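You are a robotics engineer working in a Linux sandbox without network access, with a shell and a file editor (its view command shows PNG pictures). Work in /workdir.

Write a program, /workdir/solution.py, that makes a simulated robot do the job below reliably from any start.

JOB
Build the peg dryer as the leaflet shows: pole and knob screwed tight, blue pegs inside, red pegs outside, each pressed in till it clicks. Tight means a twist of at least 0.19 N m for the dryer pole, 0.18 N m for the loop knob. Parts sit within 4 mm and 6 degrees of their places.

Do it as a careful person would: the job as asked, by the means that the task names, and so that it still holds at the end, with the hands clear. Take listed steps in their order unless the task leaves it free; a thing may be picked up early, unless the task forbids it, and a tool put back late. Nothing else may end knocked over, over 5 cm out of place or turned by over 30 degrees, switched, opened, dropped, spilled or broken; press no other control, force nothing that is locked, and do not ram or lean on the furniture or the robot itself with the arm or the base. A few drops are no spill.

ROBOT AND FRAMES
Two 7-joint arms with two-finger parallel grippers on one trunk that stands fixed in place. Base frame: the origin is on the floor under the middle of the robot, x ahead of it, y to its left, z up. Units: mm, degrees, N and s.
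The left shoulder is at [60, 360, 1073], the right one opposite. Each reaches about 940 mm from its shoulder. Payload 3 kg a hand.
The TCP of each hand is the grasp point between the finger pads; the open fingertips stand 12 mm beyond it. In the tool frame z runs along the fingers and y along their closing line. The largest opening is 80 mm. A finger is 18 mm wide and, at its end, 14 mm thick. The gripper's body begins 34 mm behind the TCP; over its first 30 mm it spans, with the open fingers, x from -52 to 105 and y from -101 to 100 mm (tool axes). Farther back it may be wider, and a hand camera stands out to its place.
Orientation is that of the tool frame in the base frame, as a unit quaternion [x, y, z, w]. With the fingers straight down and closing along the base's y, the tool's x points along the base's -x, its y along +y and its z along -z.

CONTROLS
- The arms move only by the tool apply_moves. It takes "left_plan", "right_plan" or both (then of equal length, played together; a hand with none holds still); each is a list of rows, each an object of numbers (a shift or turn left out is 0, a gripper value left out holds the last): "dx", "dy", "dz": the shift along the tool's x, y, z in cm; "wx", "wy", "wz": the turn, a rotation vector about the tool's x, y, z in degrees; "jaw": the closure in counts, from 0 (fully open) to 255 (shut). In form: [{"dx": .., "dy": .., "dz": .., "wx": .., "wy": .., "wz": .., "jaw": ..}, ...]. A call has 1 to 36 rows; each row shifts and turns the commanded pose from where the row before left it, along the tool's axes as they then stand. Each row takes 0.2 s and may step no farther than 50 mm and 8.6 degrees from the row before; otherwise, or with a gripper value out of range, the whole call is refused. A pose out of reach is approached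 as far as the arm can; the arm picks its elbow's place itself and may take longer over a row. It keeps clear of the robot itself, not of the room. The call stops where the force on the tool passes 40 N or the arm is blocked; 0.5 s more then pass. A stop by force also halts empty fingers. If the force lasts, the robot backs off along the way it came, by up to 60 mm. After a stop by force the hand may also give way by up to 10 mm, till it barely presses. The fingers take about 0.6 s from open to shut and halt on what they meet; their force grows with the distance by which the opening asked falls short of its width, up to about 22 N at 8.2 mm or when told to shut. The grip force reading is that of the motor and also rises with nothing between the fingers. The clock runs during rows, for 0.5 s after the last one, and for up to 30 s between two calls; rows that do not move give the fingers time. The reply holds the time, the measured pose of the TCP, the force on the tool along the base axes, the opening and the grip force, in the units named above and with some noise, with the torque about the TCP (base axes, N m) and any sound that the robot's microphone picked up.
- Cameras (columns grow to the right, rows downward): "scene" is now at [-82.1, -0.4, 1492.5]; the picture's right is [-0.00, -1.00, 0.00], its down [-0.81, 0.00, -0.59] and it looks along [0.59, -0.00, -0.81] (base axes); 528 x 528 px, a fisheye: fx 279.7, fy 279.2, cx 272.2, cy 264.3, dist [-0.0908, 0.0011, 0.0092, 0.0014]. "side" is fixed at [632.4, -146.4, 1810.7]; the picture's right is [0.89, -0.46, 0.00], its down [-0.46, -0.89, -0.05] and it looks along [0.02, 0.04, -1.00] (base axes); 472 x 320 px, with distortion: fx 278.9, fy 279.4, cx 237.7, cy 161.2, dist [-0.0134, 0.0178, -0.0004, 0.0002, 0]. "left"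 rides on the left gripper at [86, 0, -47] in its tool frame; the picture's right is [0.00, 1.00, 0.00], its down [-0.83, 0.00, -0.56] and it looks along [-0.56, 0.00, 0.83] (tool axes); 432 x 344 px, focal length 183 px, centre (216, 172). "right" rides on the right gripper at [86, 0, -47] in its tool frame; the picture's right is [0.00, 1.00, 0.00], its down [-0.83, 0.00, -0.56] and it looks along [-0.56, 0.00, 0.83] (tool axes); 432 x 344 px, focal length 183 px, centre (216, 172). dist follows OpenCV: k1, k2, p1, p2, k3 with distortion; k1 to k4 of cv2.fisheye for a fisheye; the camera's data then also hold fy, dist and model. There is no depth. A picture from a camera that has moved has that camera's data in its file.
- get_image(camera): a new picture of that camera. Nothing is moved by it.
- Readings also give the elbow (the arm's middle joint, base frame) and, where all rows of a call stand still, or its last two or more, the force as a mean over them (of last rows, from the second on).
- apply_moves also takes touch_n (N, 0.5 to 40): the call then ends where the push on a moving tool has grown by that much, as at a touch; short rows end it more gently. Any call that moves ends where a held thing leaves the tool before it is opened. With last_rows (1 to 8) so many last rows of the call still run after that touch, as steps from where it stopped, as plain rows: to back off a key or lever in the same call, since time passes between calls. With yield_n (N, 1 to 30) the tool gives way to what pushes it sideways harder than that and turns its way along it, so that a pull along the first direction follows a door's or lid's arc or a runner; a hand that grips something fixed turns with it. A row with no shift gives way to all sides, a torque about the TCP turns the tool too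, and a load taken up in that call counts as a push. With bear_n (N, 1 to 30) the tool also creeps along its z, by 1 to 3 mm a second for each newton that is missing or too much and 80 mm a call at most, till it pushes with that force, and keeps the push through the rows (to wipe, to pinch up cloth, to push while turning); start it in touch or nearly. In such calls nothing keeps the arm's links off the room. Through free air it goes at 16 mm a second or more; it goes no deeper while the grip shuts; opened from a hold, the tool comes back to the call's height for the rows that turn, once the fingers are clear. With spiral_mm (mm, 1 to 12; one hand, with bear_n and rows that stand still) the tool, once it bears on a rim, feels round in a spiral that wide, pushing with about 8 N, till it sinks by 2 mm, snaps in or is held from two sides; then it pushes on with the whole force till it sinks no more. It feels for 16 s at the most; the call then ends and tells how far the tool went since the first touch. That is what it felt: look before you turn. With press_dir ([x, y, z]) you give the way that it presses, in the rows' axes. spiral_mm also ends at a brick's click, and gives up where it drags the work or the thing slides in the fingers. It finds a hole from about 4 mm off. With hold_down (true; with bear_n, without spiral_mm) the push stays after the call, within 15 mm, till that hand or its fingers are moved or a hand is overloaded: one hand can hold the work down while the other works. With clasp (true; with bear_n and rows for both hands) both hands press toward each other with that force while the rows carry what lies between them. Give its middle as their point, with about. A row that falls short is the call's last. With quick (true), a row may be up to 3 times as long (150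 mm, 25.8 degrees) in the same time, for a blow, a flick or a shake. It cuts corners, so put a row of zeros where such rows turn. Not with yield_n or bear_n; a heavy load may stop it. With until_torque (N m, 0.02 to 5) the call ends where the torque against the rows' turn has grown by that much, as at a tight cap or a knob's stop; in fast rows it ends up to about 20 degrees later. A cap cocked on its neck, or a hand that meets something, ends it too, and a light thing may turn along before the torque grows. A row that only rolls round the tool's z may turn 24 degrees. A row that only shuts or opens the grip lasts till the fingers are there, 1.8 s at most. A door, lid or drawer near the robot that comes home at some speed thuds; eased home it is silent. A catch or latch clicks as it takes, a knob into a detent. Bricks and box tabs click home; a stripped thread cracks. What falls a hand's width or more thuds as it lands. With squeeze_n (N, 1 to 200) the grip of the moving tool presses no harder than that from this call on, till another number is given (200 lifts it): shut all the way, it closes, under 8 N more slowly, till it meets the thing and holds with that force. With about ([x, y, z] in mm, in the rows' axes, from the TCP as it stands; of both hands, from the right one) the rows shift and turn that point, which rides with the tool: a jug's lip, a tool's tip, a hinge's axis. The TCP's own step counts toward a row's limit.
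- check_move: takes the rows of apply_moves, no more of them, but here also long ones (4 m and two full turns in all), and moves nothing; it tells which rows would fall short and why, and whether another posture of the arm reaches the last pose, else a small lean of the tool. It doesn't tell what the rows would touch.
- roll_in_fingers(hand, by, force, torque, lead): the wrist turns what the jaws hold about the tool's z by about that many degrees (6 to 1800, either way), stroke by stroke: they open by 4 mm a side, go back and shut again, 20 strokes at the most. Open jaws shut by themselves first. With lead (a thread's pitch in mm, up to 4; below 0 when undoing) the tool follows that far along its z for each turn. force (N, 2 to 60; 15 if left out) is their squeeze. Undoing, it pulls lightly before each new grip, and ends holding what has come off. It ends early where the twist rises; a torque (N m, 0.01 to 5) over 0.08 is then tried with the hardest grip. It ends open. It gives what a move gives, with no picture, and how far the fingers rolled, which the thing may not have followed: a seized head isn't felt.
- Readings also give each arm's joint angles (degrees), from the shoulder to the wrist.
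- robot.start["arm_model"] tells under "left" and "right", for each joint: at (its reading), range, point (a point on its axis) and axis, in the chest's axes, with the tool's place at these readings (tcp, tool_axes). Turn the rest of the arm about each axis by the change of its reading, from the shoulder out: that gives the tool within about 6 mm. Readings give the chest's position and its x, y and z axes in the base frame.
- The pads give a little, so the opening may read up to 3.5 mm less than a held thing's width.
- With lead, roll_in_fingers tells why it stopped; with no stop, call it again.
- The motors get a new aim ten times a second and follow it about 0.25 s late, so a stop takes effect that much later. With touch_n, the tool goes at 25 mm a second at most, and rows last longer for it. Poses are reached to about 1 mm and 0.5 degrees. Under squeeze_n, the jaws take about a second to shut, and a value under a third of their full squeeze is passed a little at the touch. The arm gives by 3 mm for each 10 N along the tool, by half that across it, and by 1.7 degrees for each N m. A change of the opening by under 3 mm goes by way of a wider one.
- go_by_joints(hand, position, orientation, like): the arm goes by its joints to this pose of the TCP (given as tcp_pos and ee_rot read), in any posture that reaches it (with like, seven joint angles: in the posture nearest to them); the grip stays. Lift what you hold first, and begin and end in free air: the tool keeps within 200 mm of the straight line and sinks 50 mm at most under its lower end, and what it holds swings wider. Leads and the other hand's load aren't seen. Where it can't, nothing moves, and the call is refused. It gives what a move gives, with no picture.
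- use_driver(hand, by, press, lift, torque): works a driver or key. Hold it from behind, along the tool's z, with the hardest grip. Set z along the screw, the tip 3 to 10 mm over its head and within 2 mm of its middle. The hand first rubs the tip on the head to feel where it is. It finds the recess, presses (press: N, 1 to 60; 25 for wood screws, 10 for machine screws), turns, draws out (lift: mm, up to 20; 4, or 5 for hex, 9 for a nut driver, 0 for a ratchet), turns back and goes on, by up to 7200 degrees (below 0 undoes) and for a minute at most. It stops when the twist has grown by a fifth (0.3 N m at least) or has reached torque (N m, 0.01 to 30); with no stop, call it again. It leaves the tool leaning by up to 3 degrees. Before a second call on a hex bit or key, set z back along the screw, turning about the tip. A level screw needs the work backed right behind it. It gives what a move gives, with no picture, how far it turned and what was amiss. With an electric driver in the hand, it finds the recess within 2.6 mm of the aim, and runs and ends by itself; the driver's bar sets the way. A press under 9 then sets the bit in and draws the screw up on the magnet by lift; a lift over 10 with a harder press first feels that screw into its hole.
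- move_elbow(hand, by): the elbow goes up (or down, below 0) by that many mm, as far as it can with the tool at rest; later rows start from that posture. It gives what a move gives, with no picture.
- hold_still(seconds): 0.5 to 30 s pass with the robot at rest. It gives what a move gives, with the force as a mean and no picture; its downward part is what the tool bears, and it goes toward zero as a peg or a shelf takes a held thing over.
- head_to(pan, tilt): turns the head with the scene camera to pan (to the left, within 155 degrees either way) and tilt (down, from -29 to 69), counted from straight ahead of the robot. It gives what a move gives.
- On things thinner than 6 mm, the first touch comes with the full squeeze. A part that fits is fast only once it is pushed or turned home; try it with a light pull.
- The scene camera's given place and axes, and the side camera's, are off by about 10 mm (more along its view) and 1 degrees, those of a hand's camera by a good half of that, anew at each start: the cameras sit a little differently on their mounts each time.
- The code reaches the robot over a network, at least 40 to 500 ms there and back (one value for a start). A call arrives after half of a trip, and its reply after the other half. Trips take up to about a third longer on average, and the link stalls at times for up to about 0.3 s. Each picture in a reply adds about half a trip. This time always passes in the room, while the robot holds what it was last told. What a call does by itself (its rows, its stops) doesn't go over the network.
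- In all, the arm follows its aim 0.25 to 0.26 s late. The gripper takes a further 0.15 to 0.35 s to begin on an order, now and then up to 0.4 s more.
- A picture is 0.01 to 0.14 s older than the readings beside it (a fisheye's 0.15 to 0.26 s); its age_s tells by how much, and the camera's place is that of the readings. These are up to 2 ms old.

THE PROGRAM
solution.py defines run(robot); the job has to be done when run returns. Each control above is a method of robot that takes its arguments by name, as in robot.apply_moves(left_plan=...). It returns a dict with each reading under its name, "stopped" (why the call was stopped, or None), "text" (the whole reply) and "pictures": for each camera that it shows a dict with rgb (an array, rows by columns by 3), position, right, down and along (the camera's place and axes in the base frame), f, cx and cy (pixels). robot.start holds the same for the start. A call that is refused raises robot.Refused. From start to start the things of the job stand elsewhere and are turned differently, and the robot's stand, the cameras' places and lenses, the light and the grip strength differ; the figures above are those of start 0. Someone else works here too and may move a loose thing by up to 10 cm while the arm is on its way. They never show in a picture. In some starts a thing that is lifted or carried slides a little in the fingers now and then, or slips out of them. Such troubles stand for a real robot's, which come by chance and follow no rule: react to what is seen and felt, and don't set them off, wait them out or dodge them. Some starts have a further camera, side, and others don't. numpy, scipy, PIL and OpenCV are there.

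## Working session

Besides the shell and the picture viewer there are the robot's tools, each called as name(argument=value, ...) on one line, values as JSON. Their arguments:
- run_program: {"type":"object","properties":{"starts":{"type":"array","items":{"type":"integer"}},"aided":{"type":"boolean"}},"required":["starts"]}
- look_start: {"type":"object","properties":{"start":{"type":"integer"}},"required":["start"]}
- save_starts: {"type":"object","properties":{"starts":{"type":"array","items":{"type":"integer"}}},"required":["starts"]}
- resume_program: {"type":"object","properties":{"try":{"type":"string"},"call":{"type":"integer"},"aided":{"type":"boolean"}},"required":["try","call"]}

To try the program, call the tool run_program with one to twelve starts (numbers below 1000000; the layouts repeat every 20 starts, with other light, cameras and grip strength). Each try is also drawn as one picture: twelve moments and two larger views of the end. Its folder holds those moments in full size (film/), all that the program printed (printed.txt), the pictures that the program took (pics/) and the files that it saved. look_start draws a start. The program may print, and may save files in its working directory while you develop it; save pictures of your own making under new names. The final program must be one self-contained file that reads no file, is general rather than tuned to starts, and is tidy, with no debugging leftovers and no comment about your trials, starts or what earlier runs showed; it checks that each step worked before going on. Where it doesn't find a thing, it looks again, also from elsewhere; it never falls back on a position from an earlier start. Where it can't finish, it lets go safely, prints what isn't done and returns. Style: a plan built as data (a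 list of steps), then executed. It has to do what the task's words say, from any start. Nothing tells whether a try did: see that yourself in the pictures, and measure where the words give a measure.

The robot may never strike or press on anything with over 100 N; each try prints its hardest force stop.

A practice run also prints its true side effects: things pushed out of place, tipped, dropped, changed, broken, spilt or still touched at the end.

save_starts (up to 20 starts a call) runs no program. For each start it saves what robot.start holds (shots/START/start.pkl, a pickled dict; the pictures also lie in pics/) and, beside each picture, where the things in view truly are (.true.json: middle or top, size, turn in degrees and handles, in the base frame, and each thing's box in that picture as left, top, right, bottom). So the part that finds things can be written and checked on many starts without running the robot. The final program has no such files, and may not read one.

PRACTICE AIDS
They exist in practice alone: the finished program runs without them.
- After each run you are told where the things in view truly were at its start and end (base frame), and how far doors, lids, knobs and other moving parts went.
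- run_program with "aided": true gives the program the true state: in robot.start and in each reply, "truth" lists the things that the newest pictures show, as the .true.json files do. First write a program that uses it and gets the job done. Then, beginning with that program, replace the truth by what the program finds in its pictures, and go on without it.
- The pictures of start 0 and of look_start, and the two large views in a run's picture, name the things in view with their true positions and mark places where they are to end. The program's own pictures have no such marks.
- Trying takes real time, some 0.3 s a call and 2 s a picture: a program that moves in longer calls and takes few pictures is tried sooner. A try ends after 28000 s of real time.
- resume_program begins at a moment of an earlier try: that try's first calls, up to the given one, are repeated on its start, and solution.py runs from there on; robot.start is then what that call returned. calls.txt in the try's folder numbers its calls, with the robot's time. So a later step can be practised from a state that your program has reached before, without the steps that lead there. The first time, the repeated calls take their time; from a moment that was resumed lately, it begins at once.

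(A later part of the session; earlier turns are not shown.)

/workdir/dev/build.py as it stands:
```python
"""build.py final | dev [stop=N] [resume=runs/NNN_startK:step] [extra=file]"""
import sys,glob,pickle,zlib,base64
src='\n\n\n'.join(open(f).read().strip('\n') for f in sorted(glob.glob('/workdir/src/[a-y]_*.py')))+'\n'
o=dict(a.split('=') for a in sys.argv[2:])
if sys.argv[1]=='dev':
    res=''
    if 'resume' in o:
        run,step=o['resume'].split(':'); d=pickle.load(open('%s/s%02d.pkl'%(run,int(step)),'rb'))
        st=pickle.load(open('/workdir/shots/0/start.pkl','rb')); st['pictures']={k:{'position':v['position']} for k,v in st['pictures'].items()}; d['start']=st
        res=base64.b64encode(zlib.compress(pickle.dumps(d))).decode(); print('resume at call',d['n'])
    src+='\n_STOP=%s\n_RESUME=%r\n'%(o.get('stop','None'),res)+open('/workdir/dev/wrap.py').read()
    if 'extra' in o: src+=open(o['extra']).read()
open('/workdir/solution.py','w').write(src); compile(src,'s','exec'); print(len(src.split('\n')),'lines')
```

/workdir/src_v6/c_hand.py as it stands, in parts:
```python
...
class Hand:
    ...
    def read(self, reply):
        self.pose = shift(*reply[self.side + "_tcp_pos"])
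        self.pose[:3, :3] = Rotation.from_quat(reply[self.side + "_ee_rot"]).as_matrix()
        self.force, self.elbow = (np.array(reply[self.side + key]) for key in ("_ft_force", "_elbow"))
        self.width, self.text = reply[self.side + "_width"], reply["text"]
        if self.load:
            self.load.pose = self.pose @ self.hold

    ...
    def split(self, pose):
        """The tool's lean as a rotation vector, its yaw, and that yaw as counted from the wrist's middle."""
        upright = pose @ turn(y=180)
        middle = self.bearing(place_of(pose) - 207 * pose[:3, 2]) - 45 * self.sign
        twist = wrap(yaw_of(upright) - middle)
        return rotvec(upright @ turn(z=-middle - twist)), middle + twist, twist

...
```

run_program(starts=[100,101,102,103,104,105,106,107,108,109])

```text
start 100: the program ran to its end; ended at 788 s after 344 calls; force stops 0; side effects: none; picture: runs/028_start100/film.png
truly, at the start (base frame, mm): weighted foot middle [765.0, -39.0, 767.0], turned -89.0 degrees; drip dish middle [828.0, -263.0, 758.0], turned -89.0 degrees; square hub middle [633.0, 125.0, 760.0], turned -89.0 degrees; lock disc middle [632.0, 220.0, 753.0], turned -89.0 degrees; dryer arm middle [719.0, 241.0, 766.0], turned -89.0 degrees; dryer arm middle [771.0, 242.0, 766.0], turned -89.0 degrees; dryer arm middle [823.0, 242.0, 766.0], turned -89.0 degrees; dryer arm middle [875.0, 243.0, 766.0], turned -89.0 degrees; dryer pole middle [839.0, -413.0, 855.0], turned -89.0 degrees; loop knob middle [631.0, 310.0, 770.0], turned -89.0 degrees; fork peg middle [631.0, -372.0, 790.0], turned -89.0 degrees; fork peg middle [676.0, -372.0, 790.0], turned -89.0 degrees; fork peg middle [630.0, -282.0, 790.0], turned -89.0 degrees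; fork peg middle [675.0, -237.0, 790.0], turned -89.0 degrees; fork peg middle [631.0, -327.0, 790.0], turned -89.0 degrees; fork peg middle [676.0, -327.0, 790.0], turned -89.0 degrees
truly, at the end (base frame, mm): weighted foot middle [660.0, -29.0, 767.0], turned -93.0 degrees; drip dish middle [661.0, -29.0, 772.0], turned -91.0 degrees; square hub middle [660.0, -29.0, 922.0], turned -118.0 degrees; lock disc middle [660.0, -29.0, 949.0], turned -96.0 degrees; dryer arm middle [725.0, -64.0, 931.0], turned -28.0 degrees; dryer arm middle [597.0, 6.0, 930.0], turned 151.0 degrees; dryer arm middle [696.0, 35.0, 931.0], turned 61.0 degrees; dryer arm middle [626.0, -94.0, 930.0], turned -118.0 degrees; dryer pole middle [660.0, -29.0, 870.0], turned -28.0 degrees; loop knob middle [660.0, -29.0, 975.0], turned 4.0 degrees; fork peg middle [626.0, -94.0, 924.0], turned -118.0 degrees; fork peg middle [605.0, -135.0, 924.0], turned -87.0 degrees; fork peg middle [597.0, 6.0, 924.0], turned -118.0 degrees; fork peg middle [765.0, -86.0, 924.0], turned -88.0 degrees; fork peg middle [696.0, 35.0, 924.0], turned -117.0 degrees; fork peg middle [718.0, 75.0, 924.0], turned -119.0 degrees
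done: move the hands aside
done: find the parts on the left
done: find the parts on the right
done: look for parts that are still missing
done: stand the foot within reach
done: lay the dish on the foot
done: start the pole on its thread
done: screw the pole down
done: tighten the pole
done: measure the pole
done: put the hub on
done: put arm 1 in
done: put arm 2 in
done: put arm 3 in
done: put arm 4 in
done: lay the disc on
done: start the knob on its thread
done: screw the knob down
done: tighten the knob
done: measure the arms
done: press in the blue peg on arm 1
done: press in the blue peg on arm 2
done: press in the blue peg on arm 3
done: press in the blue peg on arm 4
done: press in the red peg on arm 1
done: press in the red peg on arm 2
done: press in the red peg on arm 3
done: press in the red peg on arm 4
done: take the hands away

start 101: the program ran to its end; ended at 865 s after 365 calls; force stops 0; side effects: none; picture: runs/028_start101/film.png
truly, at the start (base frame, mm): weighted foot middle [758.0, -24.0, 767.0], turned -89.0 degrees; drip dish middle [821.0, -248.0, 758.0], turned -89.0 degrees; square hub middle [625.0, 139.0, 760.0], turned -89.0 degrees; lock disc middle [624.0, 234.0, 753.0], turned -89.0 degrees; dryer arm middle [711.0, 256.0, 766.0], turned -89.0 degrees; dryer arm middle [763.0, 256.0, 766.0], turned -89.0 degrees; dryer arm middle [815.0, 257.0, 766.0], turned -89.0 degrees; dryer arm middle [867.0, 258.0, 766.0], turned -89.0 degrees; dryer pole middle [833.0, -398.0, 855.0], turned -89.0 degrees; loop knob middle [623.0, 324.0, 770.0], turned -89.0 degrees; fork peg middle [625.0, -358.0, 790.0], turned -89.0 degrees; fork peg middle [670.0, -358.0, 790.0], turned -89.0 degrees; fork peg middle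 [624.0, -268.0, 790.0], turned -89.0 degrees; fork peg middle [668.0, -223.0, 790.0], turned -89.0 degrees; fork peg middle [624.0, -313.0, 790.0], turned -89.0 degrees; fork peg middle [669.0, -313.0, 790.0], turned -89.0 degrees
truly, at the end (base frame, mm): weighted foot middle [661.0, -28.0, 767.0], turned -94.0 degrees; drip dish middle [662.0, -28.0, 772.0], turned -92.0 degrees; square hub middle [661.0, -29.0, 922.0], turned -117.0 degrees; lock disc middle [661.0, -28.0, 949.0], turned -96.0 degrees; dryer arm middle [726.0, -63.0, 931.0], turned -28.0 degrees; dryer arm middle [597.0, 5.0, 931.0], turned 152.0 degrees; dryer arm middle [695.0, 36.0, 931.0], turned 63.0 degrees; dryer arm middle [628.0, -94.0, 931.0], turned -118.0 degrees; dryer pole middle [661.0, -28.0, 870.0], turned -57.0 degrees; loop knob middle [661.0, -28.0, 975.0], turned 67.0 degrees; fork peg middle [628.0, -94.0, 924.0], turned -118.0 degrees; fork peg middle [607.0, -135.0, 924.0], turned -87.0 degrees; fork peg middle [597.0, 5.0, 924.0], turned -88.0 degrees; fork peg middle [767.0, -84.0, 924.0], turned -87.0 degrees; fork peg middle [695.0, 36.0, 924.0], turned -118.0 degrees; fork peg middle [716.0, 77.0, 924.0], turned -117.0 degrees
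done: move the hands aside
done: find the parts on the left
done: find the parts on the right
done: look for parts that are still missing
done: stand the foot within reach
done: lay the dish on the foot
done: start the pole on its thread
done: screw the pole down
done: tighten the pole
done: measure the pole
done: put the hub on
done: put arm 1 in
done: put arm 2 in
done: put arm 3 in
done: put arm 4 in
done: lay the disc on
done: start the knob on its thread
done: screw the knob down
done: tighten the knob
done: measure the arms
done: press in the blue peg on arm 1
done: press in the blue peg on arm 2
done: press in the blue peg on arm 3
done: press in the blue peg on arm 4
done: press in the red peg on arm 1
done: press in the red peg on arm 2
done: press in the red peg on arm 3
done: press in the red peg on arm 4
done: take the hands away

start 102: the program ran to its end; ended at 934 s after 384 calls; force stops 0; side effects: none; picture: runs/028_start102/film.png
truly, at the start (base frame, mm): weighted foot middle [742.0, -25.0, 767.0], turned -90.0 degrees; drip dish middle [802.0, -250.0, 758.0], turned -90.0 degrees; square hub middle [613.0, 140.0, 760.0], turned -90.0 degrees; lock disc middle [613.0, 235.0, 753.0], turned -90.0 degrees; dryer arm middle [700.0, 255.0, 766.0], turned -90.0 degrees; dryer arm middle [752.0, 255.0, 766.0], turned -90.0 degrees; dryer arm middle [804.0, 255.0, 766.0], turned -90.0 degrees; dryer arm middle [856.0, 255.0, 766.0], turned -90.0 degrees; dryer pole middle [811.0, -400.0, 855.0], turned -90.0 degrees; loop knob middle [613.0, 325.0, 770.0], turned -90.0 degrees; fork peg middle [604.0, -357.0, 790.0], turned -90.0 degrees; fork peg middle [649.0, -357.0, 790.0], turned -90.0 degrees; fork peg middle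 [604.0, -267.0, 790.0], turned -90.0 degrees; fork peg middle [649.0, -222.0, 790.0], turned -90.0 degrees; fork peg middle [604.0, -312.0, 790.0], turned -90.0 degrees; fork peg middle [649.0, -312.0, 790.0], turned -90.0 degrees
truly, at the end (base frame, mm): weighted foot middle [655.0, -33.0, 767.0], turned -100.0 degrees; drip dish middle [655.0, -32.0, 772.0], turned -100.0 degrees; square hub middle [656.0, -33.0, 922.0], turned -116.0 degrees; lock disc middle [656.0, -32.0, 949.0], turned -97.0 degrees; dryer arm middle [722.0, -65.0, 931.0], turned -26.0 degrees; dryer arm middle [591.0, 0.0, 931.0], turned 153.0 degrees; dryer arm middle [688.0, 33.0, 931.0], turned 63.0 degrees; dryer arm middle [624.0, -99.0, 931.0], turned -116.0 degrees; dryer pole middle [655.0, -33.0, 870.0], turned -64.0 degrees; loop knob middle [655.0, -33.0, 975.0], turned 69.0 degrees; fork peg middle [624.0, -99.0, 924.0], turned -115.0 degrees; fork peg middle [603.0, -140.0, 924.0], turned -86.0 degrees; fork peg middle [591.0, 0.0, 924.0], turned -90.0 degrees; fork peg middle [763.0, -86.0, 924.0], turned -87.0 degrees; fork peg middle [688.0, 33.0, 924.0], turned -107.0 degrees; fork peg middle [709.0, 74.0, 924.0], turned -102.0 degrees
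done: move the hands aside
done: find the parts on the left
done: find the parts on the right
done: look for parts that are still missing
stand the foot within reach: the part slipped out of the fingers
done: stand the foot within reach
done: lay the dish on the foot
done: start the pole on its thread
done: screw the pole down
done: tighten the pole
done: measure the pole
done: put the hub on
done: put arm 1 in
put arm 2 in: the part slipped out of the fingers
done: put arm 2 in
done: put arm 3 in
done: put arm 4 in
done: lay the disc on
done: start the knob on its thread
done: screw the knob down
done: tighten the knob
done: measure the arms
done: press in the blue peg on arm 1
done: press in the blue peg on arm 2
done: press in the blue peg on arm 3
done: press in the blue peg on arm 4
done: press in the red peg on arm 1
done: press in the red peg on arm 2
done: press in the red peg on arm 3
done: press in the red peg on arm 4
done: take the hands away

start 103: the program ran to its end; ended at 786 s after 340 calls; force stops 0; side effects: none; picture: runs/028_start103/film.png
truly, at the start (base frame, mm): weighted foot middle [750.0, -40.0, 767.0], turned -92.0 degrees; drip dish middle [804.0, -266.0, 758.0], turned -92.0 degrees; square hub middle [625.0, 129.0, 760.0], turned -92.0 degrees; lock disc middle [627.0, 224.0, 753.0], turned -92.0 degrees; dryer arm middle [715.0, 241.0, 766.0], turned -92.0 degrees; dryer arm middle [767.0, 240.0, 766.0], turned -92.0 degrees; dryer arm middle [819.0, 238.0, 766.0], turned -92.0 degrees; dryer arm middle [871.0, 237.0, 766.0], turned -92.0 degrees; dryer pole middle [810.0, -417.0, 855.0], turned -92.0 degrees; loop knob middle [630.0, 314.0, 770.0], turned -92.0 degrees; fork peg middle [604.0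, -368.0, 790.0], turned -92.0 degrees; fork peg middle [649.0, -370.0, 790.0], turned -92.0 degrees; fork peg middle [606.0, -278.0, 790.0], turned -92.0 degrees; fork peg middle [652.0, -235.0, 790.0], turned -92.0 degrees; fork peg middle [605.0, -323.0, 790.0], turned -92.0 degrees; fork peg middle [650.0, -325.0, 790.0], turned -92.0 degrees
truly, at the end (base frame, mm): weighted foot middle [663.0, -28.0, 767.0], turned -97.0 degrees; drip dish middle [663.0, -28.0, 772.0], turned -97.0 degrees; square hub middle [664.0, -29.0, 922.0], turned -122.0 degrees; lock disc middle [663.0, -29.0, 949.0], turned -102.0 degrees; dryer arm middle [726.0, -68.0, 931.0], turned -32.0 degrees; dryer arm middle [601.0, 10.0, 931.0], turned 148.0 degrees; dryer arm middle [702.0, 33.0, 931.0], turned 58.0 degrees; dryer arm middle [625.0, -92.0, 931.0], turned -122.0 degrees; dryer pole middle [663.0, -28.0, 870.0], turned -44.0 degrees; loop knob middle [663.0, -28.0, 975.0], turned 2.0 degrees; fork peg middle [625.0, -92.0, 924.0], turned -123.0 degrees; fork peg middle [601.0, -131.0, 924.0], turned -93.0 degrees; fork peg middle [601.0, 10.0, 924.0], turned -108.0 degrees; fork peg middle [765.0, -92.0, 924.0], turned -93.0 degrees; fork peg middle [702.0, 33.0, 924.0], turned -109.0 degrees; fork peg middle [727.0, 72.0, 924.0], turned -93.0 degrees
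done: move the hands aside
done: find the parts on the left
done: find the parts on the right
done: look for parts that are still missing
done: stand the foot within reach
done: lay the dish on the foot
done: start the pole on its thread
done: screw the pole down
done: tighten the pole
done: measure the pole
done: put the hub on
done: put arm 1 in
done: put arm 2 in
done: put arm 3 in
done: put arm 4 in
done: lay the disc on
done: start the knob on its thread
done: screw the knob down
done: tighten the knob
done: measure the arms
done: press in the blue peg on arm 1
done: press in the blue peg on arm 2
done: press in the blue peg on arm 3
done: press in the blue peg on arm 4
done: press in the red peg on arm 1
done: press in the red peg on arm 2
done: press in the red peg on arm 3
done: press in the red peg on arm 4
done: take the hands away

start 104: the program ran to its end; ended at 865 s after 341 calls; force stops 0; side effects: none; picture: runs/028_start104/film.png
truly, at the start (base frame, mm): weighted foot middle [760.0, -20.0, 767.0], turned -90.0 degrees; drip dish middle [820.0, -245.0, 758.0], turned -90.0 degrees; square hub middle [630.0, 145.0, 760.0], turned -90.0 degrees; lock disc middle [630.0, 240.0, 753.0], turned -90.0 degrees; dryer arm middle [717.0, 260.0, 766.0], turned -90.0 degrees; dryer arm middle [769.0, 260.0, 766.0], turned -90.0 degrees; dryer arm middle [821.0, 260.0, 766.0], turned -90.0 degrees; dryer arm middle [873.0, 260.0, 766.0], turned -90.0 degrees; dryer pole middle [830.0, -395.0, 855.0], turned -90.0 degrees; loop knob middle [630.0, 330.0, 770.0], turned -90.0 degrees; fork peg middle [622.0, -352.0, 790.0], turned -90.0 degrees; fork peg middle [667.0, -352.0, 790.0], turned -90.0 degrees; fork peg middle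 [622.0, -262.0, 790.0], turned -90.0 degrees; fork peg middle [667.0, -217.0, 790.0], turned -90.0 degrees; fork peg middle [622.0, -307.0, 790.0], turned -90.0 degrees; fork peg middle [667.0, -307.0, 790.0], turned -90.0 degrees
truly, at the end (base frame, mm): weighted foot middle [657.0, -29.0, 767.0], turned -103.0 degrees; drip dish middle [657.0, -29.0, 772.0], turned -101.0 degrees; square hub middle [657.0, -30.0, 922.0], turned -117.0 degrees; lock disc middle [657.0, -29.0, 949.0], turned -98.0 degrees; dryer arm middle [722.0, -63.0, 931.0], turned -27.0 degrees; dryer arm middle [592.0, 4.0, 931.0], turned 152.0 degrees; dryer arm middle [691.0, 36.0, 931.0], turned 63.0 degrees; dryer arm middle [623.0, -95.0, 931.0], turned -118.0 degrees; dryer pole middle [657.0, -29.0, 870.0], turned -68.0 degrees; loop knob middle [657.0, -29.0, 975.0], turned 66.0 degrees; fork peg middle [623.0, -95.0, 924.0], turned -117.0 degrees; fork peg middle [602.0, -135.0, 924.0], turned -88.0 degrees; fork peg middle [592.0, 4.0, 924.0], turned -103.0 degrees; fork peg middle [764.0, -84.0, 924.0], turned -87.0 degrees; fork peg middle [691.0, 36.0, 924.0], turned -117.0 degrees; fork peg middle [712.0, 76.0, 924.0], turned -102.0 degrees
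done: move the hands aside
done: find the parts on the left
done: find the parts on the right
done: look for parts that are still missing
done: stand the foot within reach
done: lay the dish on the foot
done: start the pole on its thread
done: screw the pole down
done: tighten the pole
done: measure the pole
done: put the hub on
done: put arm 1 in
done: put arm 2 in
done: put arm 3 in
done: put arm 4 in
done: lay the disc on
done: start the knob on its thread
done: screw the knob down
done: tighten the knob
done: measure the arms
done: press in the blue peg on arm 1
done: press in the blue peg on arm 2
done: press in the blue peg on arm 3
done: press in the blue peg on arm 4
done: press in the red peg on arm 1
done: press in the red peg on arm 2
done: press in the red peg on arm 3
done: press in the red peg on arm 4
done: take the hands away

start 105: the program ran to its end; ended at 1082 s after 398 calls; force stops 0; side effects: none; picture: runs/028_start105/film.png
truly, at the start (base frame, mm): weighted foot middle [763.0, -32.0, 767.0], turned -89.0 degrees; drip dish middle [827.0, -256.0, 758.0], turned -89.0 degrees; square hub middle [629.0, 130.0, 760.0], turned -89.0 degrees; lock disc middle [628.0, 225.0, 753.0], turned -89.0 degrees; dryer arm middle [714.0, 247.0, 766.0], turned -89.0 degrees; dryer arm middle [766.0, 248.0, 766.0], turned -89.0 degrees; dryer arm middle [818.0, 249.0, 766.0], turned -89.0 degrees; dryer arm middle [870.0, 250.0, 766.0], turned -89.0 degrees; dryer pole middle [841.0, -406.0, 855.0], turned -89.0 degrees; loop knob middle [626.0, 315.0, 770.0], turned -89.0 degrees; fork peg middle [632.0, -367.0, 790.0], turned -89.0 degrees; fork peg middle [677.0, -367.0, 790.0], turned -89.0 degrees; fork peg middle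 [630.0, -277.0, 790.0], turned -89.0 degrees; fork peg middle [674.0, -232.0, 790.0], turned -89.0 degrees; fork peg middle [631.0, -322.0, 790.0], turned -89.0 degrees; fork peg middle [676.0, -322.0, 790.0], turned -89.0 degrees
truly, at the end (base frame, mm): weighted foot middle [662.0, -67.0, 767.0], turned -98.0 degrees; drip dish middle [662.0, -67.0, 772.0], turned -141.0 degrees; square hub middle [662.0, -68.0, 922.0], turned -119.0 degrees; lock disc middle [662.0, -67.0, 949.0], turned -96.0 degrees; dryer arm middle [726.0, -104.0, 931.0], turned -29.0 degrees; dryer arm middle [627.0, -132.0, 931.0], turned -119.0 degrees; dryer arm middle [599.0, -31.0, 931.0], turned 150.0 degrees; dryer arm middle [700.0, -5.0, 931.0], turned 59.0 degrees; dryer pole middle [662.0, -67.0, 870.0], turned -16.0 degrees; loop knob middle [662.0, -67.0, 975.0], turned 4.0 degrees; fork peg middle [627.0, -132.0, 924.0], turned -118.0 degrees; fork peg middle [604.0, -172.0, 924.0], turned -88.0 degrees; fork peg middle [599.0, -31.0, 924.0], turned -118.0 degrees; fork peg middle [766.0, -126.0, 924.0], turned -88.0 degrees; fork peg middle [700.0, -5.0, 924.0], turned -120.0 degrees; fork peg middle [723.0, 35.0, 924.0], turned -89.0 degrees
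done: move the hands aside
done: find the parts on the left
done: find the parts on the right
done: look for parts that are still missing
done: stand the foot within reach
done: lay the dish on the foot
done: start the pole on its thread
done: screw the pole down
done: tighten the pole
done: measure the pole
done: put the hub on
done: put arm 1 in
done: put arm 2 in
done: put arm 3 in
put arm 4 in: the arm is no longer where it was
done: put arm 4 in
done: lay the disc on
done: start the knob on its thread
done: screw the knob down
done: tighten the knob
done: measure the arms
done: press in the blue peg on arm 1
done: press in the blue peg on arm 2
done: press in the blue peg on arm 3
done: press in the blue peg on arm 4
done: press in the red peg on arm 1
done: press in the red peg on arm 2
done: press in the red peg on arm 3
done: press in the red peg on arm 4
done: take the hands away

start 106: the program ran to its end; ended at 1001 s after 398 calls; force stops 0; side effects: none; picture: runs/028_start106/film.png
truly, at the start (base frame, mm): weighted foot middle [760.0, -20.0, 767.0], turned -90.0 degrees; drip dish middle [820.0, -245.0, 758.0], turned -90.0 degrees; square hub middle [630.0, 145.0, 760.0], turned -90.0 degrees; lock disc middle [630.0, 240.0, 753.0], turned -90.0 degrees; dryer arm middle [717.0, 260.0, 766.0], turned -90.0 degrees; dryer arm middle [769.0, 260.0, 766.0], turned -90.0 degrees; dryer arm middle [821.0, 260.0, 766.0], turned -90.0 degrees; dryer arm middle [873.0, 260.0, 766.0], turned -90.0 degrees; dryer pole middle [830.0, -395.0, 855.0], turned -90.0 degrees; loop knob middle [630.0, 330.0, 770.0], turned -90.0 degrees; fork peg middle [622.0, -352.0, 790.0], turned -90.0 degrees; fork peg middle [667.0, -352.0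, 790.0], turned -90.0 degrees; fork peg middle [622.0, -262.0, 790.0], turned -90.0 degrees; fork peg middle [667.0, -217.0, 790.0], turned -90.0 degrees; fork peg middle [622.0, -307.0, 790.0], turned -90.0 degrees; fork peg middle [667.0, -307.0, 790.0], turned -90.0 degrees
truly, at the end (base frame, mm): weighted foot middle [658.0, -32.0, 767.0], turned -93.0 degrees; drip dish middle [658.0, -31.0, 772.0], turned -91.0 degrees; square hub middle [658.0, -32.0, 922.0], turned -119.0 degrees; lock disc middle [658.0, -31.0, 949.0], turned -91.0 degrees; dryer arm middle [721.0, -68.0, 931.0], turned -29.0 degrees; dryer arm middle [594.0, 3.0, 931.0], turned 151.0 degrees; dryer arm middle [693.0, 32.0, 931.0], turned 61.0 degrees; dryer arm middle [622.0, -96.0, 930.0], turned -120.0 degrees; dryer pole middle [658.0, -32.0, 870.0], turned 17.0 degrees; loop knob middle [658.0, -32.0, 975.0], turned 68.0 degrees; fork peg middle [622.0, -96.0, 924.0], turned -119.0 degrees; fork peg middle [599.0, -136.0, 924.0], turned -76.0 degrees; fork peg middle [594.0, 3.0, 924.0], turned -86.0 degrees; fork peg middle [762.0, -90.0, 924.0], turned -89.0 degrees; fork peg middle [693.0, 32.0, 924.0], turned -119.0 degrees; fork peg middle [716.0, 72.0, 924.0], turned -122.0 degrees
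done: move the hands aside
done: find the parts on the left
done: find the parts on the right
done: look for parts that are still missing
done: stand the foot within reach
lay the dish on the foot: the dish is no longer where it was
lay the dish on the foot: the part slipped out of the fingers
done: lay the dish on the foot
done: start the pole on its thread
done: screw the pole down
done: tighten the pole
done: measure the pole
done: put the hub on
done: put arm 1 in
done: put arm 2 in
done: put arm 3 in
done: put arm 4 in
done: lay the disc on
done: start the knob on its thread
done: screw the knob down
done: tighten the knob
done: measure the arms
done: press in the blue peg on arm 1
done: press in the blue peg on arm 2
done: press in the blue peg on arm 3
done: press in the blue peg on arm 4
done: press in the red peg on arm 1
done: press in the red peg on arm 2
done: press in the red peg on arm 3
done: press in the red peg on arm 4
done: take the hands away

start 107: the program ran to its end; ended at 1010 s after 430 calls; force stops 0; side effects: none; picture: runs/028_start107/film.png
truly, at the start (base frame, mm): weighted foot middle [757.0, -28.0, 767.0], turned -90.0 degrees; drip dish middle [818.0, -253.0, 758.0], turned -90.0 degrees; square hub middle [626.0, 136.0, 760.0], turned -90.0 degrees; lock disc middle [626.0, 231.0, 753.0], turned -90.0 degrees; dryer arm middle [712.0, 252.0, 766.0], turned -90.0 degrees; dryer arm middle [764.0, 252.0, 766.0], turned -90.0 degrees; dryer arm middle [816.0, 252.0, 766.0], turned -90.0 degrees; dryer arm middle [868.0, 253.0, 766.0], turned -90.0 degrees; dryer pole middle [829.0, -403.0, 855.0], turned -90.0 degrees; loop knob middle [625.0, 321.0, 770.0], turned -90.0 degrees; fork peg middle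 [622.0, -361.0, 790.0], turned -90.0 degrees; fork peg middle [667.0, -361.0, 790.0], turned -90.0 degrees; fork peg middle [621.0, -271.0, 790.0], turned -90.0 degrees; fork peg middle [666.0, -226.0, 790.0], turned -90.0 degrees; fork peg middle [621.0, -316.0, 790.0], turned -90.0 degrees; fork peg middle [666.0, -316.0, 790.0], turned -90.0 degrees
truly, at the end (base frame, mm): weighted foot middle [655.0, -27.0, 767.0], turned -100.0 degrees; drip dish middle [655.0, -26.0, 772.0], turned -98.0 degrees; square hub middle [656.0, -27.0, 922.0], turned -117.0 degrees; lock disc middle [655.0, -27.0, 949.0], turned -88.0 degrees; dryer arm middle [721.0, -61.0, 931.0], turned -27.0 degrees; dryer arm middle [591.0, 6.0, 930.0], turned 153.0 degrees; dryer arm middle [689.0, 38.0, 931.0], turned 63.0 degrees; dryer arm middle [623.0, -92.0, 930.0], turned -117.0 degrees; dryer pole middle [655.0, -27.0, 870.0], turned -66.0 degrees; loop knob middle [655.0, -27.0, 975.0], turned 62.0 degrees; fork peg middle [623.0, -92.0, 924.0], turned -117.0 degrees; fork peg middle [601.0, -133.0, 924.0], turned -87.0 degrees; fork peg middle [591.0, 6.0, 924.0], turned -117.0 degrees; fork peg middle [762.0, -82.0, 924.0], turned -87.0 degrees; fork peg middle [689.0, 38.0, 924.0], turned -117.0 degrees; fork peg middle [709.0, 79.0, 924.0], turned -116.0 degrees
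done: move the hands aside
done: find the parts on the left
done: find the parts on the right
done: look for parts that are still missing
done: stand the foot within reach
done: lay the dish on the foot
done: start the pole on its thread
done: screw the pole down
done: tighten the pole
done: measure the pole
done: put the hub on
done: put arm 1 in
done: put arm 2 in
done: put arm 3 in
done: put arm 4 in
done: lay the disc on
done: start the knob on its thread
screw the knob down: the knob still stands proud
screw the knob down: the knob still stands proud
screw the knob down: the knob still stands proud
done: screw the knob down
done: tighten the knob
done: measure the arms
done: press in the blue peg on arm 1
done: press in the blue peg on arm 2
done: press in the blue peg on arm 3
done: press in the blue peg on arm 4
done: press in the red peg on arm 1
done: press in the red peg on arm 2
done: press in the red peg on arm 3
done: press in the red peg on arm 4
done: take the hands away

start 108: the program ran to its end; ended at 930 s after 376 calls; force stops 0; side effects: none; picture: runs/028_start108/film.png
truly, at the start (base frame, mm): weighted foot middle [750.0, -16.0, 767.0], turned -89.0 degrees; drip dish middle [815.0, -240.0, 758.0], turned -89.0 degrees; square hub middle [616.0, 145.0, 760.0], turned -89.0 degrees; lock disc middle [614.0, 240.0, 753.0], turned -89.0 degrees; dryer arm middle [700.0, 263.0, 766.0], turned -89.0 degrees; dryer arm middle [752.0, 264.0, 766.0], turned -89.0 degrees; dryer arm middle [804.0, 265.0, 766.0], turned -89.0 degrees; dryer arm middle [856.0, 266.0, 766.0], turned -89.0 degrees; dryer pole middle [829.0, -390.0, 855.0], turned -89.0 degrees; loop knob middle [612.0, 330.0, 770.0], turned -89.0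 degrees; fork peg middle [620.0, -352.0, 790.0], turned -89.0 degrees; fork peg middle [665.0, -351.0, 790.0], turned -89.0 degrees; fork peg middle [618.0, -262.0, 790.0], turned -89.0 degrees; fork peg middle [662.0, -216.0, 790.0], turned -89.0 degrees; fork peg middle [619.0, -307.0, 790.0], turned -89.0 degrees; fork peg middle [664.0, -306.0, 790.0], turned -89.0 degrees
truly, at the end (base frame, mm): weighted foot middle [660.0, -30.0, 767.0], turned -90.0 degrees; drip dish middle [659.0, -30.0, 772.0], turned -89.0 degrees; square hub middle [660.0, -30.0, 922.0], turned -118.0 degrees; lock disc middle [660.0, -29.0, 949.0], turned -96.0 degrees; dryer arm middle [725.0, -65.0, 931.0], turned -28.0 degrees; dryer arm middle [595.0, 4.0, 930.0], turned 153.0 degrees; dryer arm middle [694.0, 34.0, 930.0], turned 62.0 degrees; dryer arm middle [626.0, -95.0, 931.0], turned -118.0 degrees; dryer pole middle [660.0, -30.0, 870.0], turned -56.0 degrees; loop knob middle [660.0, -30.0, 975.0], turned 5.0 degrees; fork peg middle [626.0, -95.0, 924.0], turned -116.0 degrees; fork peg middle [605.0, -136.0, 924.0], turned -86.0 degrees; fork peg middle [595.0, 4.0, 924.0], turned -116.0 degrees; fork peg middle [765.0, -86.0, 924.0], turned -87.0 degrees; fork peg middle [694.0, 34.0, 924.0], turned -89.0 degrees; fork peg middle [716.0, 75.0, 924.0], turned -117.0 degrees
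done: move the hands aside
done: find the parts on the left
done: find the parts on the right
done: look for parts that are still missing
done: stand the foot within reach
done: lay the dish on the foot
done: start the pole on its thread
done: screw the pole down
done: tighten the pole
done: measure the pole
done: put the hub on
done: put arm 1 in
done: put arm 2 in
put arm 3 in: the arm is no longer where it was
done: put arm 3 in
done: put arm 4 in
done: lay the disc on
done: start the knob on its thread
done: screw the knob down
done: tighten the knob
done: measure the arms
done: press in the blue peg on arm 1
done: press in the blue peg on arm 2
done: press in the blue peg on arm 3
done: press in the blue peg on arm 4
done: press in the red peg on arm 1
done: press in the red peg on arm 2
done: press in the red peg on arm 3
done: press in the red peg on arm 4
done: take the hands away

start 109: the program ran to its end; ended at 805 s after 347 calls; force stops 0; side effects: none; picture: runs/028_start109/film.png
truly, at the start (base frame, mm): weighted foot middle [759.0, -17.0, 767.0], turned -89.0 degrees; drip dish middle [825.0, -241.0, 758.0], turned -89.0 degrees; square hub middle [625.0, 144.0, 760.0], turned -89.0 degrees; lock disc middle [623.0, 239.0, 753.0], turned -89.0 degrees; dryer arm middle [709.0, 262.0, 766.0], turned -89.0 degrees; dryer arm middle [761.0, 263.0, 766.0], turned -89.0 degrees; dryer arm middle [813.0, 264.0, 766.0], turned -89.0 degrees; dryer arm middle [865.0, 266.0, 766.0], turned -89.0 degrees; dryer pole middle [839.0, -390.0, 855.0], turned -89.0 degrees; loop knob middle [620.0, 329.0, 770.0], turned -89.0 degrees; fork peg middle [631.0, -353.0, 790.0], turned -89.0 degrees; fork peg middle [676.0, -352.0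, 790.0], turned -89.0 degrees; fork peg middle [628.0, -263.0, 790.0], turned -89.0 degrees; fork peg middle [672.0, -217.0, 790.0], turned -89.0 degrees; fork peg middle [629.0, -308.0, 790.0], turned -89.0 degrees; fork peg middle [674.0, -307.0, 790.0], turned -89.0 degrees
truly, at the end (base frame, mm): weighted foot middle [660.0, -30.0, 767.0], turned -89.0 degrees; drip dish middle [660.0, -29.0, 772.0], turned -87.0 degrees; square hub middle [660.0, -29.0, 922.0], turned -117.0 degrees; lock disc middle [660.0, -30.0, 949.0], turned -95.0 degrees; dryer arm middle [725.0, -63.0, 931.0], turned -27.0 degrees; dryer arm middle [595.0, 4.0, 930.0], turned 153.0 degrees; dryer arm middle [695.0, 35.0, 931.0], turned 61.0 degrees; dryer arm middle [627.0, -95.0, 930.0], turned -117.0 degrees; dryer pole middle [660.0, -30.0, 870.0], turned -53.0 degrees; loop knob middle [660.0, -30.0, 975.0], turned -83.0 degrees; fork peg middle [627.0, -95.0, 924.0], turned -115.0 degrees; fork peg middle [606.0, -136.0, 924.0], turned -86.0 degrees; fork peg middle [595.0, 4.0, 924.0], turned -115.0 degrees; fork peg middle [766.0, -85.0, 924.0], turned -86.0 degrees; fork peg middle [695.0, 35.0, 924.0], turned -117.0 degrees; fork peg middle [717.0, 75.0, 924.0], turned -117.0 degrees
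done: move the hands aside
done: find the parts on the left
done: find the parts on the right
done: look for parts that are still missing
done: stand the foot within reach
done: lay the dish on the foot
done: start the pole on its thread
done: screw the pole down
done: tighten the pole
done: measure the pole
done: put the hub on
done: put arm 1 in
done: put arm 2 in
done: put arm 3 in
done: put arm 4 in
done: lay the disc on
done: start the knob on its thread
done: screw the knob down
done: tighten the knob
done: measure the arms
done: press in the blue peg on arm 1
done: press in the blue peg on arm 2
done: press in the blue peg on arm 3
done: press in the blue peg on arm 4
done: press in the red peg on arm 1
done: press in the red peg on arm 2
done: press in the red peg on arm 3
done: press in the red peg on arm 4
done: take the hands away
```

```bash
cd /workdir && ls runs/028_start107 runs/028_start107/film && ls runs/028_start107/pics | wc -l && ls runs/028_start107/pics | tail -8 && python3 -c "
from PIL import Image
import glob
for f in sorted(glob.glob('runs/028_start107/film/*'))[-4:]: print(f, Image.open(f).size if f.endswith('png') or f.endswith('jpg') else '')
print(Image.open('runs/028_start107/film.png').size)
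"; sed -n 225,345p runs/028_start107/calls.txt | awk '{printf "%s:%s:%s  ", $1,$2,substr($4,1,3)} END {print ""}'
```

```text
runs/028_start107:
calls.txt
film
film.png
pics
printed.txt
solution.py

runs/028_start107/film:
00_0s.png
01_54s.png
02_90s.png
03_131s.png
04_172s.png
05_244s.png
06_307s.png
07_441s.png
08_555s.png
09_771s.png
10_906s.png
11_1010s.png
310
471_right.json
471_right.png
473_right.json
473_right.png
476_right.json
476_right.png
479_right.json
479_right.png
runs/028_start107/film/08_555s.png (640, 400)
runs/028_start107/film/09_771s.png (640, 400)
runs/028_start107/film/10_906s.png (640, 400)
runs/028_start107/film/11_1010s.png (640, 400)
(1280, 1000)
225:549.5:get  226:551.6:app  227:555.4:app  228:559.9:app  229:560.1:get  230:562.6:app  231:566.5:app  232:571.0:app  233:571.2:get  234:573.3:app  235:577.4:app  236:581.9:app  237:582.1:get  238:584.2:app  239:587.1:app  240:589.8:app  241:590.0:get  242:593.4:app  243:597.9:app  244:598.1:get  245:602.0:app  246:602.3:get  247:606.4:app  248:606.6:get  249:615.7:app  250:616.0:get  251:620.4:app  252:620.6:get  253:622.7:app  254:623.7:app  255:625.4:app  256:625.6:get  257:628.2:app  258:629.2:app  259:630.7:app  260:631.0:get  261:633.6:app  262:634.6:app  263:636.3:app  264:636.5:get  265:639.1:app  266:640.1:app  267:642.6:app  268:642.9:get  269:646.0:app  270:648.6:app  271:648.8:get  272:652.6:app  273:652.9:get  274:657.1:app  275:657.3:get  276:666.6:app  277:666.8:get  278:671.1:app  279:671.3:get  280:673.9:app  281:674.9:app  282:676.6:app  283:676.8:get  284:679.5:app  285:680.5:app  286:682.4:app  287:682.6:get  288:685.2:app  289:686.2:app  290:688.8:app  291:689.0:get  292:692.5:app  293:695.2:app  294:695.4:get  295:699.3:app  296:699.5:get  297:703.7:app  298:703.9:get  299:713.1:app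  300:713.3:get  301:717.6:app  302:717.9:get  303:720.5:app  304:721.5:app  305:723.2:app  306:723.5:get  307:725.8:app  308:726.8:app  309:728.6:app  310:728.8:get  311:730.9:app  312:731.9:app  313:733.6:app  314:733.8:get  315:736.5:app  316:737.4:app  317:740.1:app  318:740.3:get  319:746.6:app  320:746.8:get  321:750.9:app  322:751.1:get  323:753.4:app  324:757.2:app  325:759.3:app  326:759.6:get  327:761.9:app  328:763.1:app  329:764.6:app  330:764.8:get  331:767.2:app  332:768.3:app  333:770.8:app  334:774.4:app  335:777.5:app  336:777.7:get  337:781.7:app  338:782.0:get  339:786.1:app  340:786.3:get  341:790.6:app  342:790.8:get  343:794.9:app  344:795.1:get  345:798.5:app  
```

View /workdir/runs/028_start107/film.png

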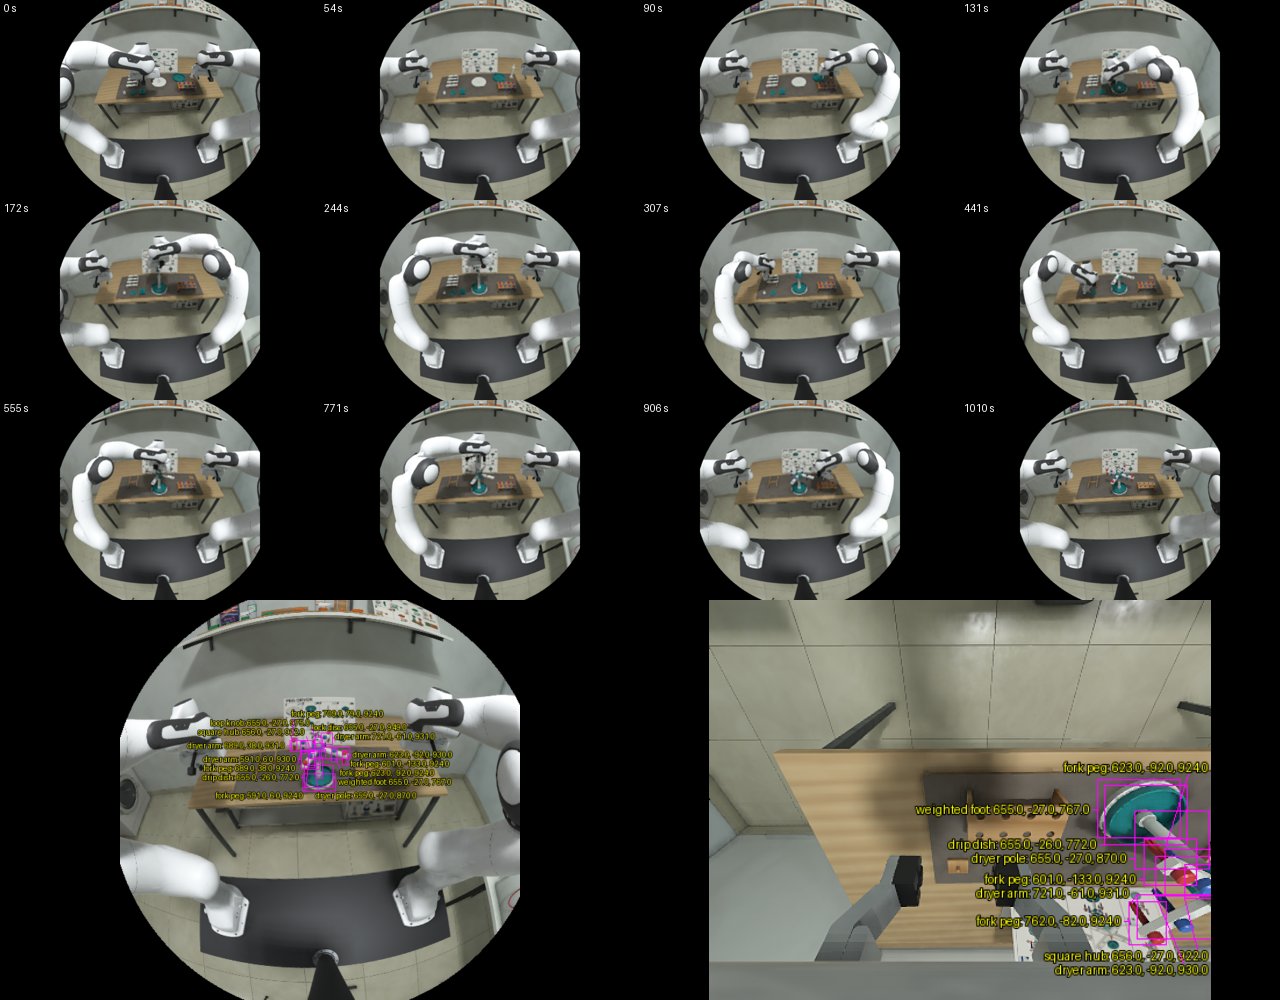

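```bash
cd /workdir && python3 - <<'E'
import glob,json,re
calls=[l.split() for l in open('runs/028_start107/calls.txt')]
gets=[int(c[0]) for c in calls if c[-1]=='get_image']
pics=sorted(glob.glob('runs/028_start107/pics/*.png'))
print(len(gets),len(pics),pics[:8])
print(open(pics[10].replace('.png','.json')).read())
pics=[p for p in pics if not p.split('/')[-1].startswith('000')]
m=dict(zip(gets,pics))
for n in (241,244,246,248,271,294,318): print(n,m[n])
from PIL import Image
ims=[Image.open(m[n]).crop((108,60,324,300)).resize((432,480),Image.LANCZOS) for n in (241,271,294,318,244,246)]
o=Image.new('RGB',(432*3,960))
for i,im in enumerate(ims): o.paste(im,(432*(i%3),480*(i//3)))
o.save('/tmp/o.png')
E
```

```text
151 155 ['runs/028_start107/pics/000_left.png', 'runs/028_start107/pics/000_right.png', 'runs/028_start107/pics/000_scene.png', 'runs/028_start107/pics/000_side.png', 'runs/028_start107/pics/005_left.png', 'runs/028_start107/pics/007_left.png', 'runs/028_start107/pics/010_left.png', 'runs/028_start107/pics/012_left.png']
{"position": [725.3, 302.3, 954.0], "right": [0.9795, -0.2013, -0.002], "down": [-0.165, -0.809, 0.5641], "along": [-0.1153, -0.5523, -0.8257], "f": 182.9, "cx": 216.0, "cy": 172.0, "age_s": 0.051}
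241 runs/028_start107/pics/282_left.png
244 runs/028_start107/pics/285_left.png
246 runs/028_start107/pics/287_left.png
248 runs/028_start107/pics/289_left.png
271 runs/028_start107/pics/313_left.png
294 runs/028_start107/pics/338_left.png
318 runs/028_start107/pics/363_left.png
```

View /tmp/o.png

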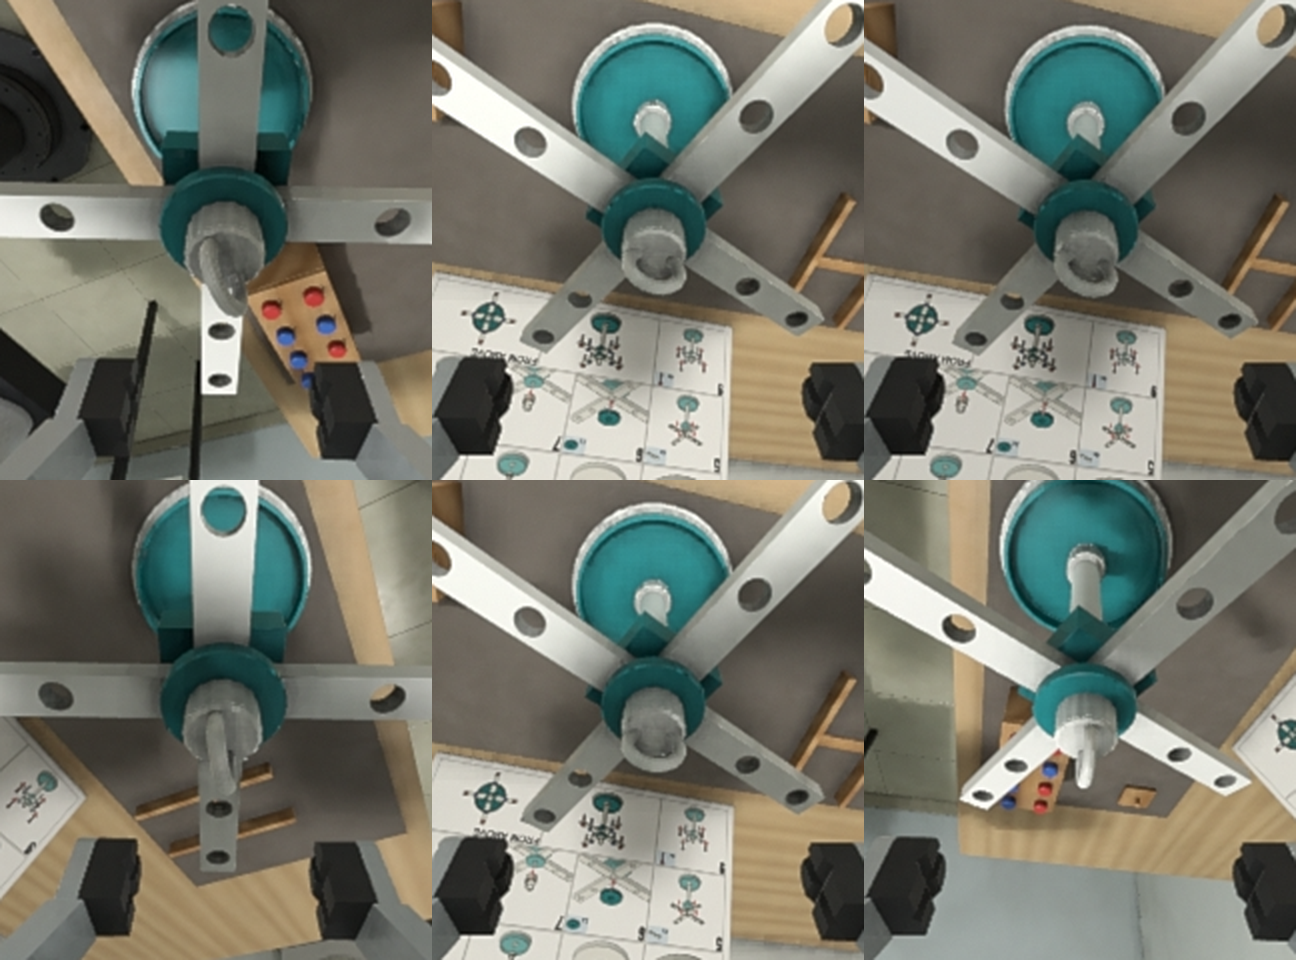

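```bash
cd /workdir && cp -r src src_v7 && cp solution.py dev/final_v7.py && python3 dev/build.py dev stop=18 && cat dev/rep.py | head -50; ls dev
```

```text
2123 lines
"""offline: rebuild job and view from a run's vNNNN.pkl"""
exec(open('/workdir/dev/off.py').read())
_w=open('/workdir/dev/wrap.py').read()
exec(_w[_w.index('def _body'):_w.index('def _flush')])
_st=pickle.load(open('/workdir/shots/0/start.pkl','rb'))
class Fake:
    start=_st
    class Refused(Exception): pass
    def get_image(s,camera): return {'pictures':{camera:s.pic}}
def rd(run): return glob.glob('/workdir/runs/'+run)[0] if '/' not in run else run
def load(run,n,when='before',job=None):
    rec=pickle.load(open('%s/v%04d.pkl'%(rd(run),n),'rb'))
    pic=dict(rec['pic']); pic['rgb']=cv2.imdecode(np.frombuffer(pic['rgb'],np.uint8),1)
    r=Fake(); r.pic=pic; j=Job(r); _restore(j,rec['before']); h=j.hands[rec['side']]; v=h.look()
    if when=='after':
        _restore(j,rec['after'])
        if h.load and v.load: v.load.pose=v.tool@h.hold
    if job: v.hand=job.hands[rec['side']]
    v.raw=pic['rgb']; v.name='%s:%d'%(run[:11],n); v.truth=rec['truth']
    return j,v
def looks(run): return sorted(int(f[-8:-4]) for f in glob.glob(rd(run)+'/v*.pkl'))
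def draw(run,ns,out='/tmp/o.png',cols=2,S=2,when='after',half=None,centre=None,bare=False):
    ims=[]
    for n in ns:
        j,v=load(run,n,when); bodies=[] if bare else [b for b in j.bodies if b.shape.colour]+v.riders[2:]
        ims.append(overlay(v,bodies,j.bodies,S=S,half=half,centre=centre))
    sheet(ims,out,cols)
if __name__=='__main__' and len(sys.argv)>2 and sys.argv[0].endswith('rep.py'):
    o=dict(a.split('=') for a in sys.argv[2:] if '=' in a)
    draw(sys.argv[1],[int(a) for a in sys.argv[2:] if '=' not in a],**{k:(v if k in('out','when') else eval(v)) for k,v in o.items()})
build.py
drop.py
dry.py
e1.py
e10.py
e11.py
e12.py
e13.py
e2.py
e3.py
e4.py
e5.py
e6.py
e7.py
e8.py
e9.py
final_v7.py
lg.sh
lib0.py
m1.py
m2.py
m3.py
mL6.npy
mR6.npy
meas.py
mountL.pkl
mountR.pkl
off.py
ortho.py
rep.py
restock.py
resurvey.py
stat.py
sub.py
t1.py
t2.py
t3.py
t4.py
t5.py
t6.py
view.py
wrap.py
x1.py
x_drop.py
```

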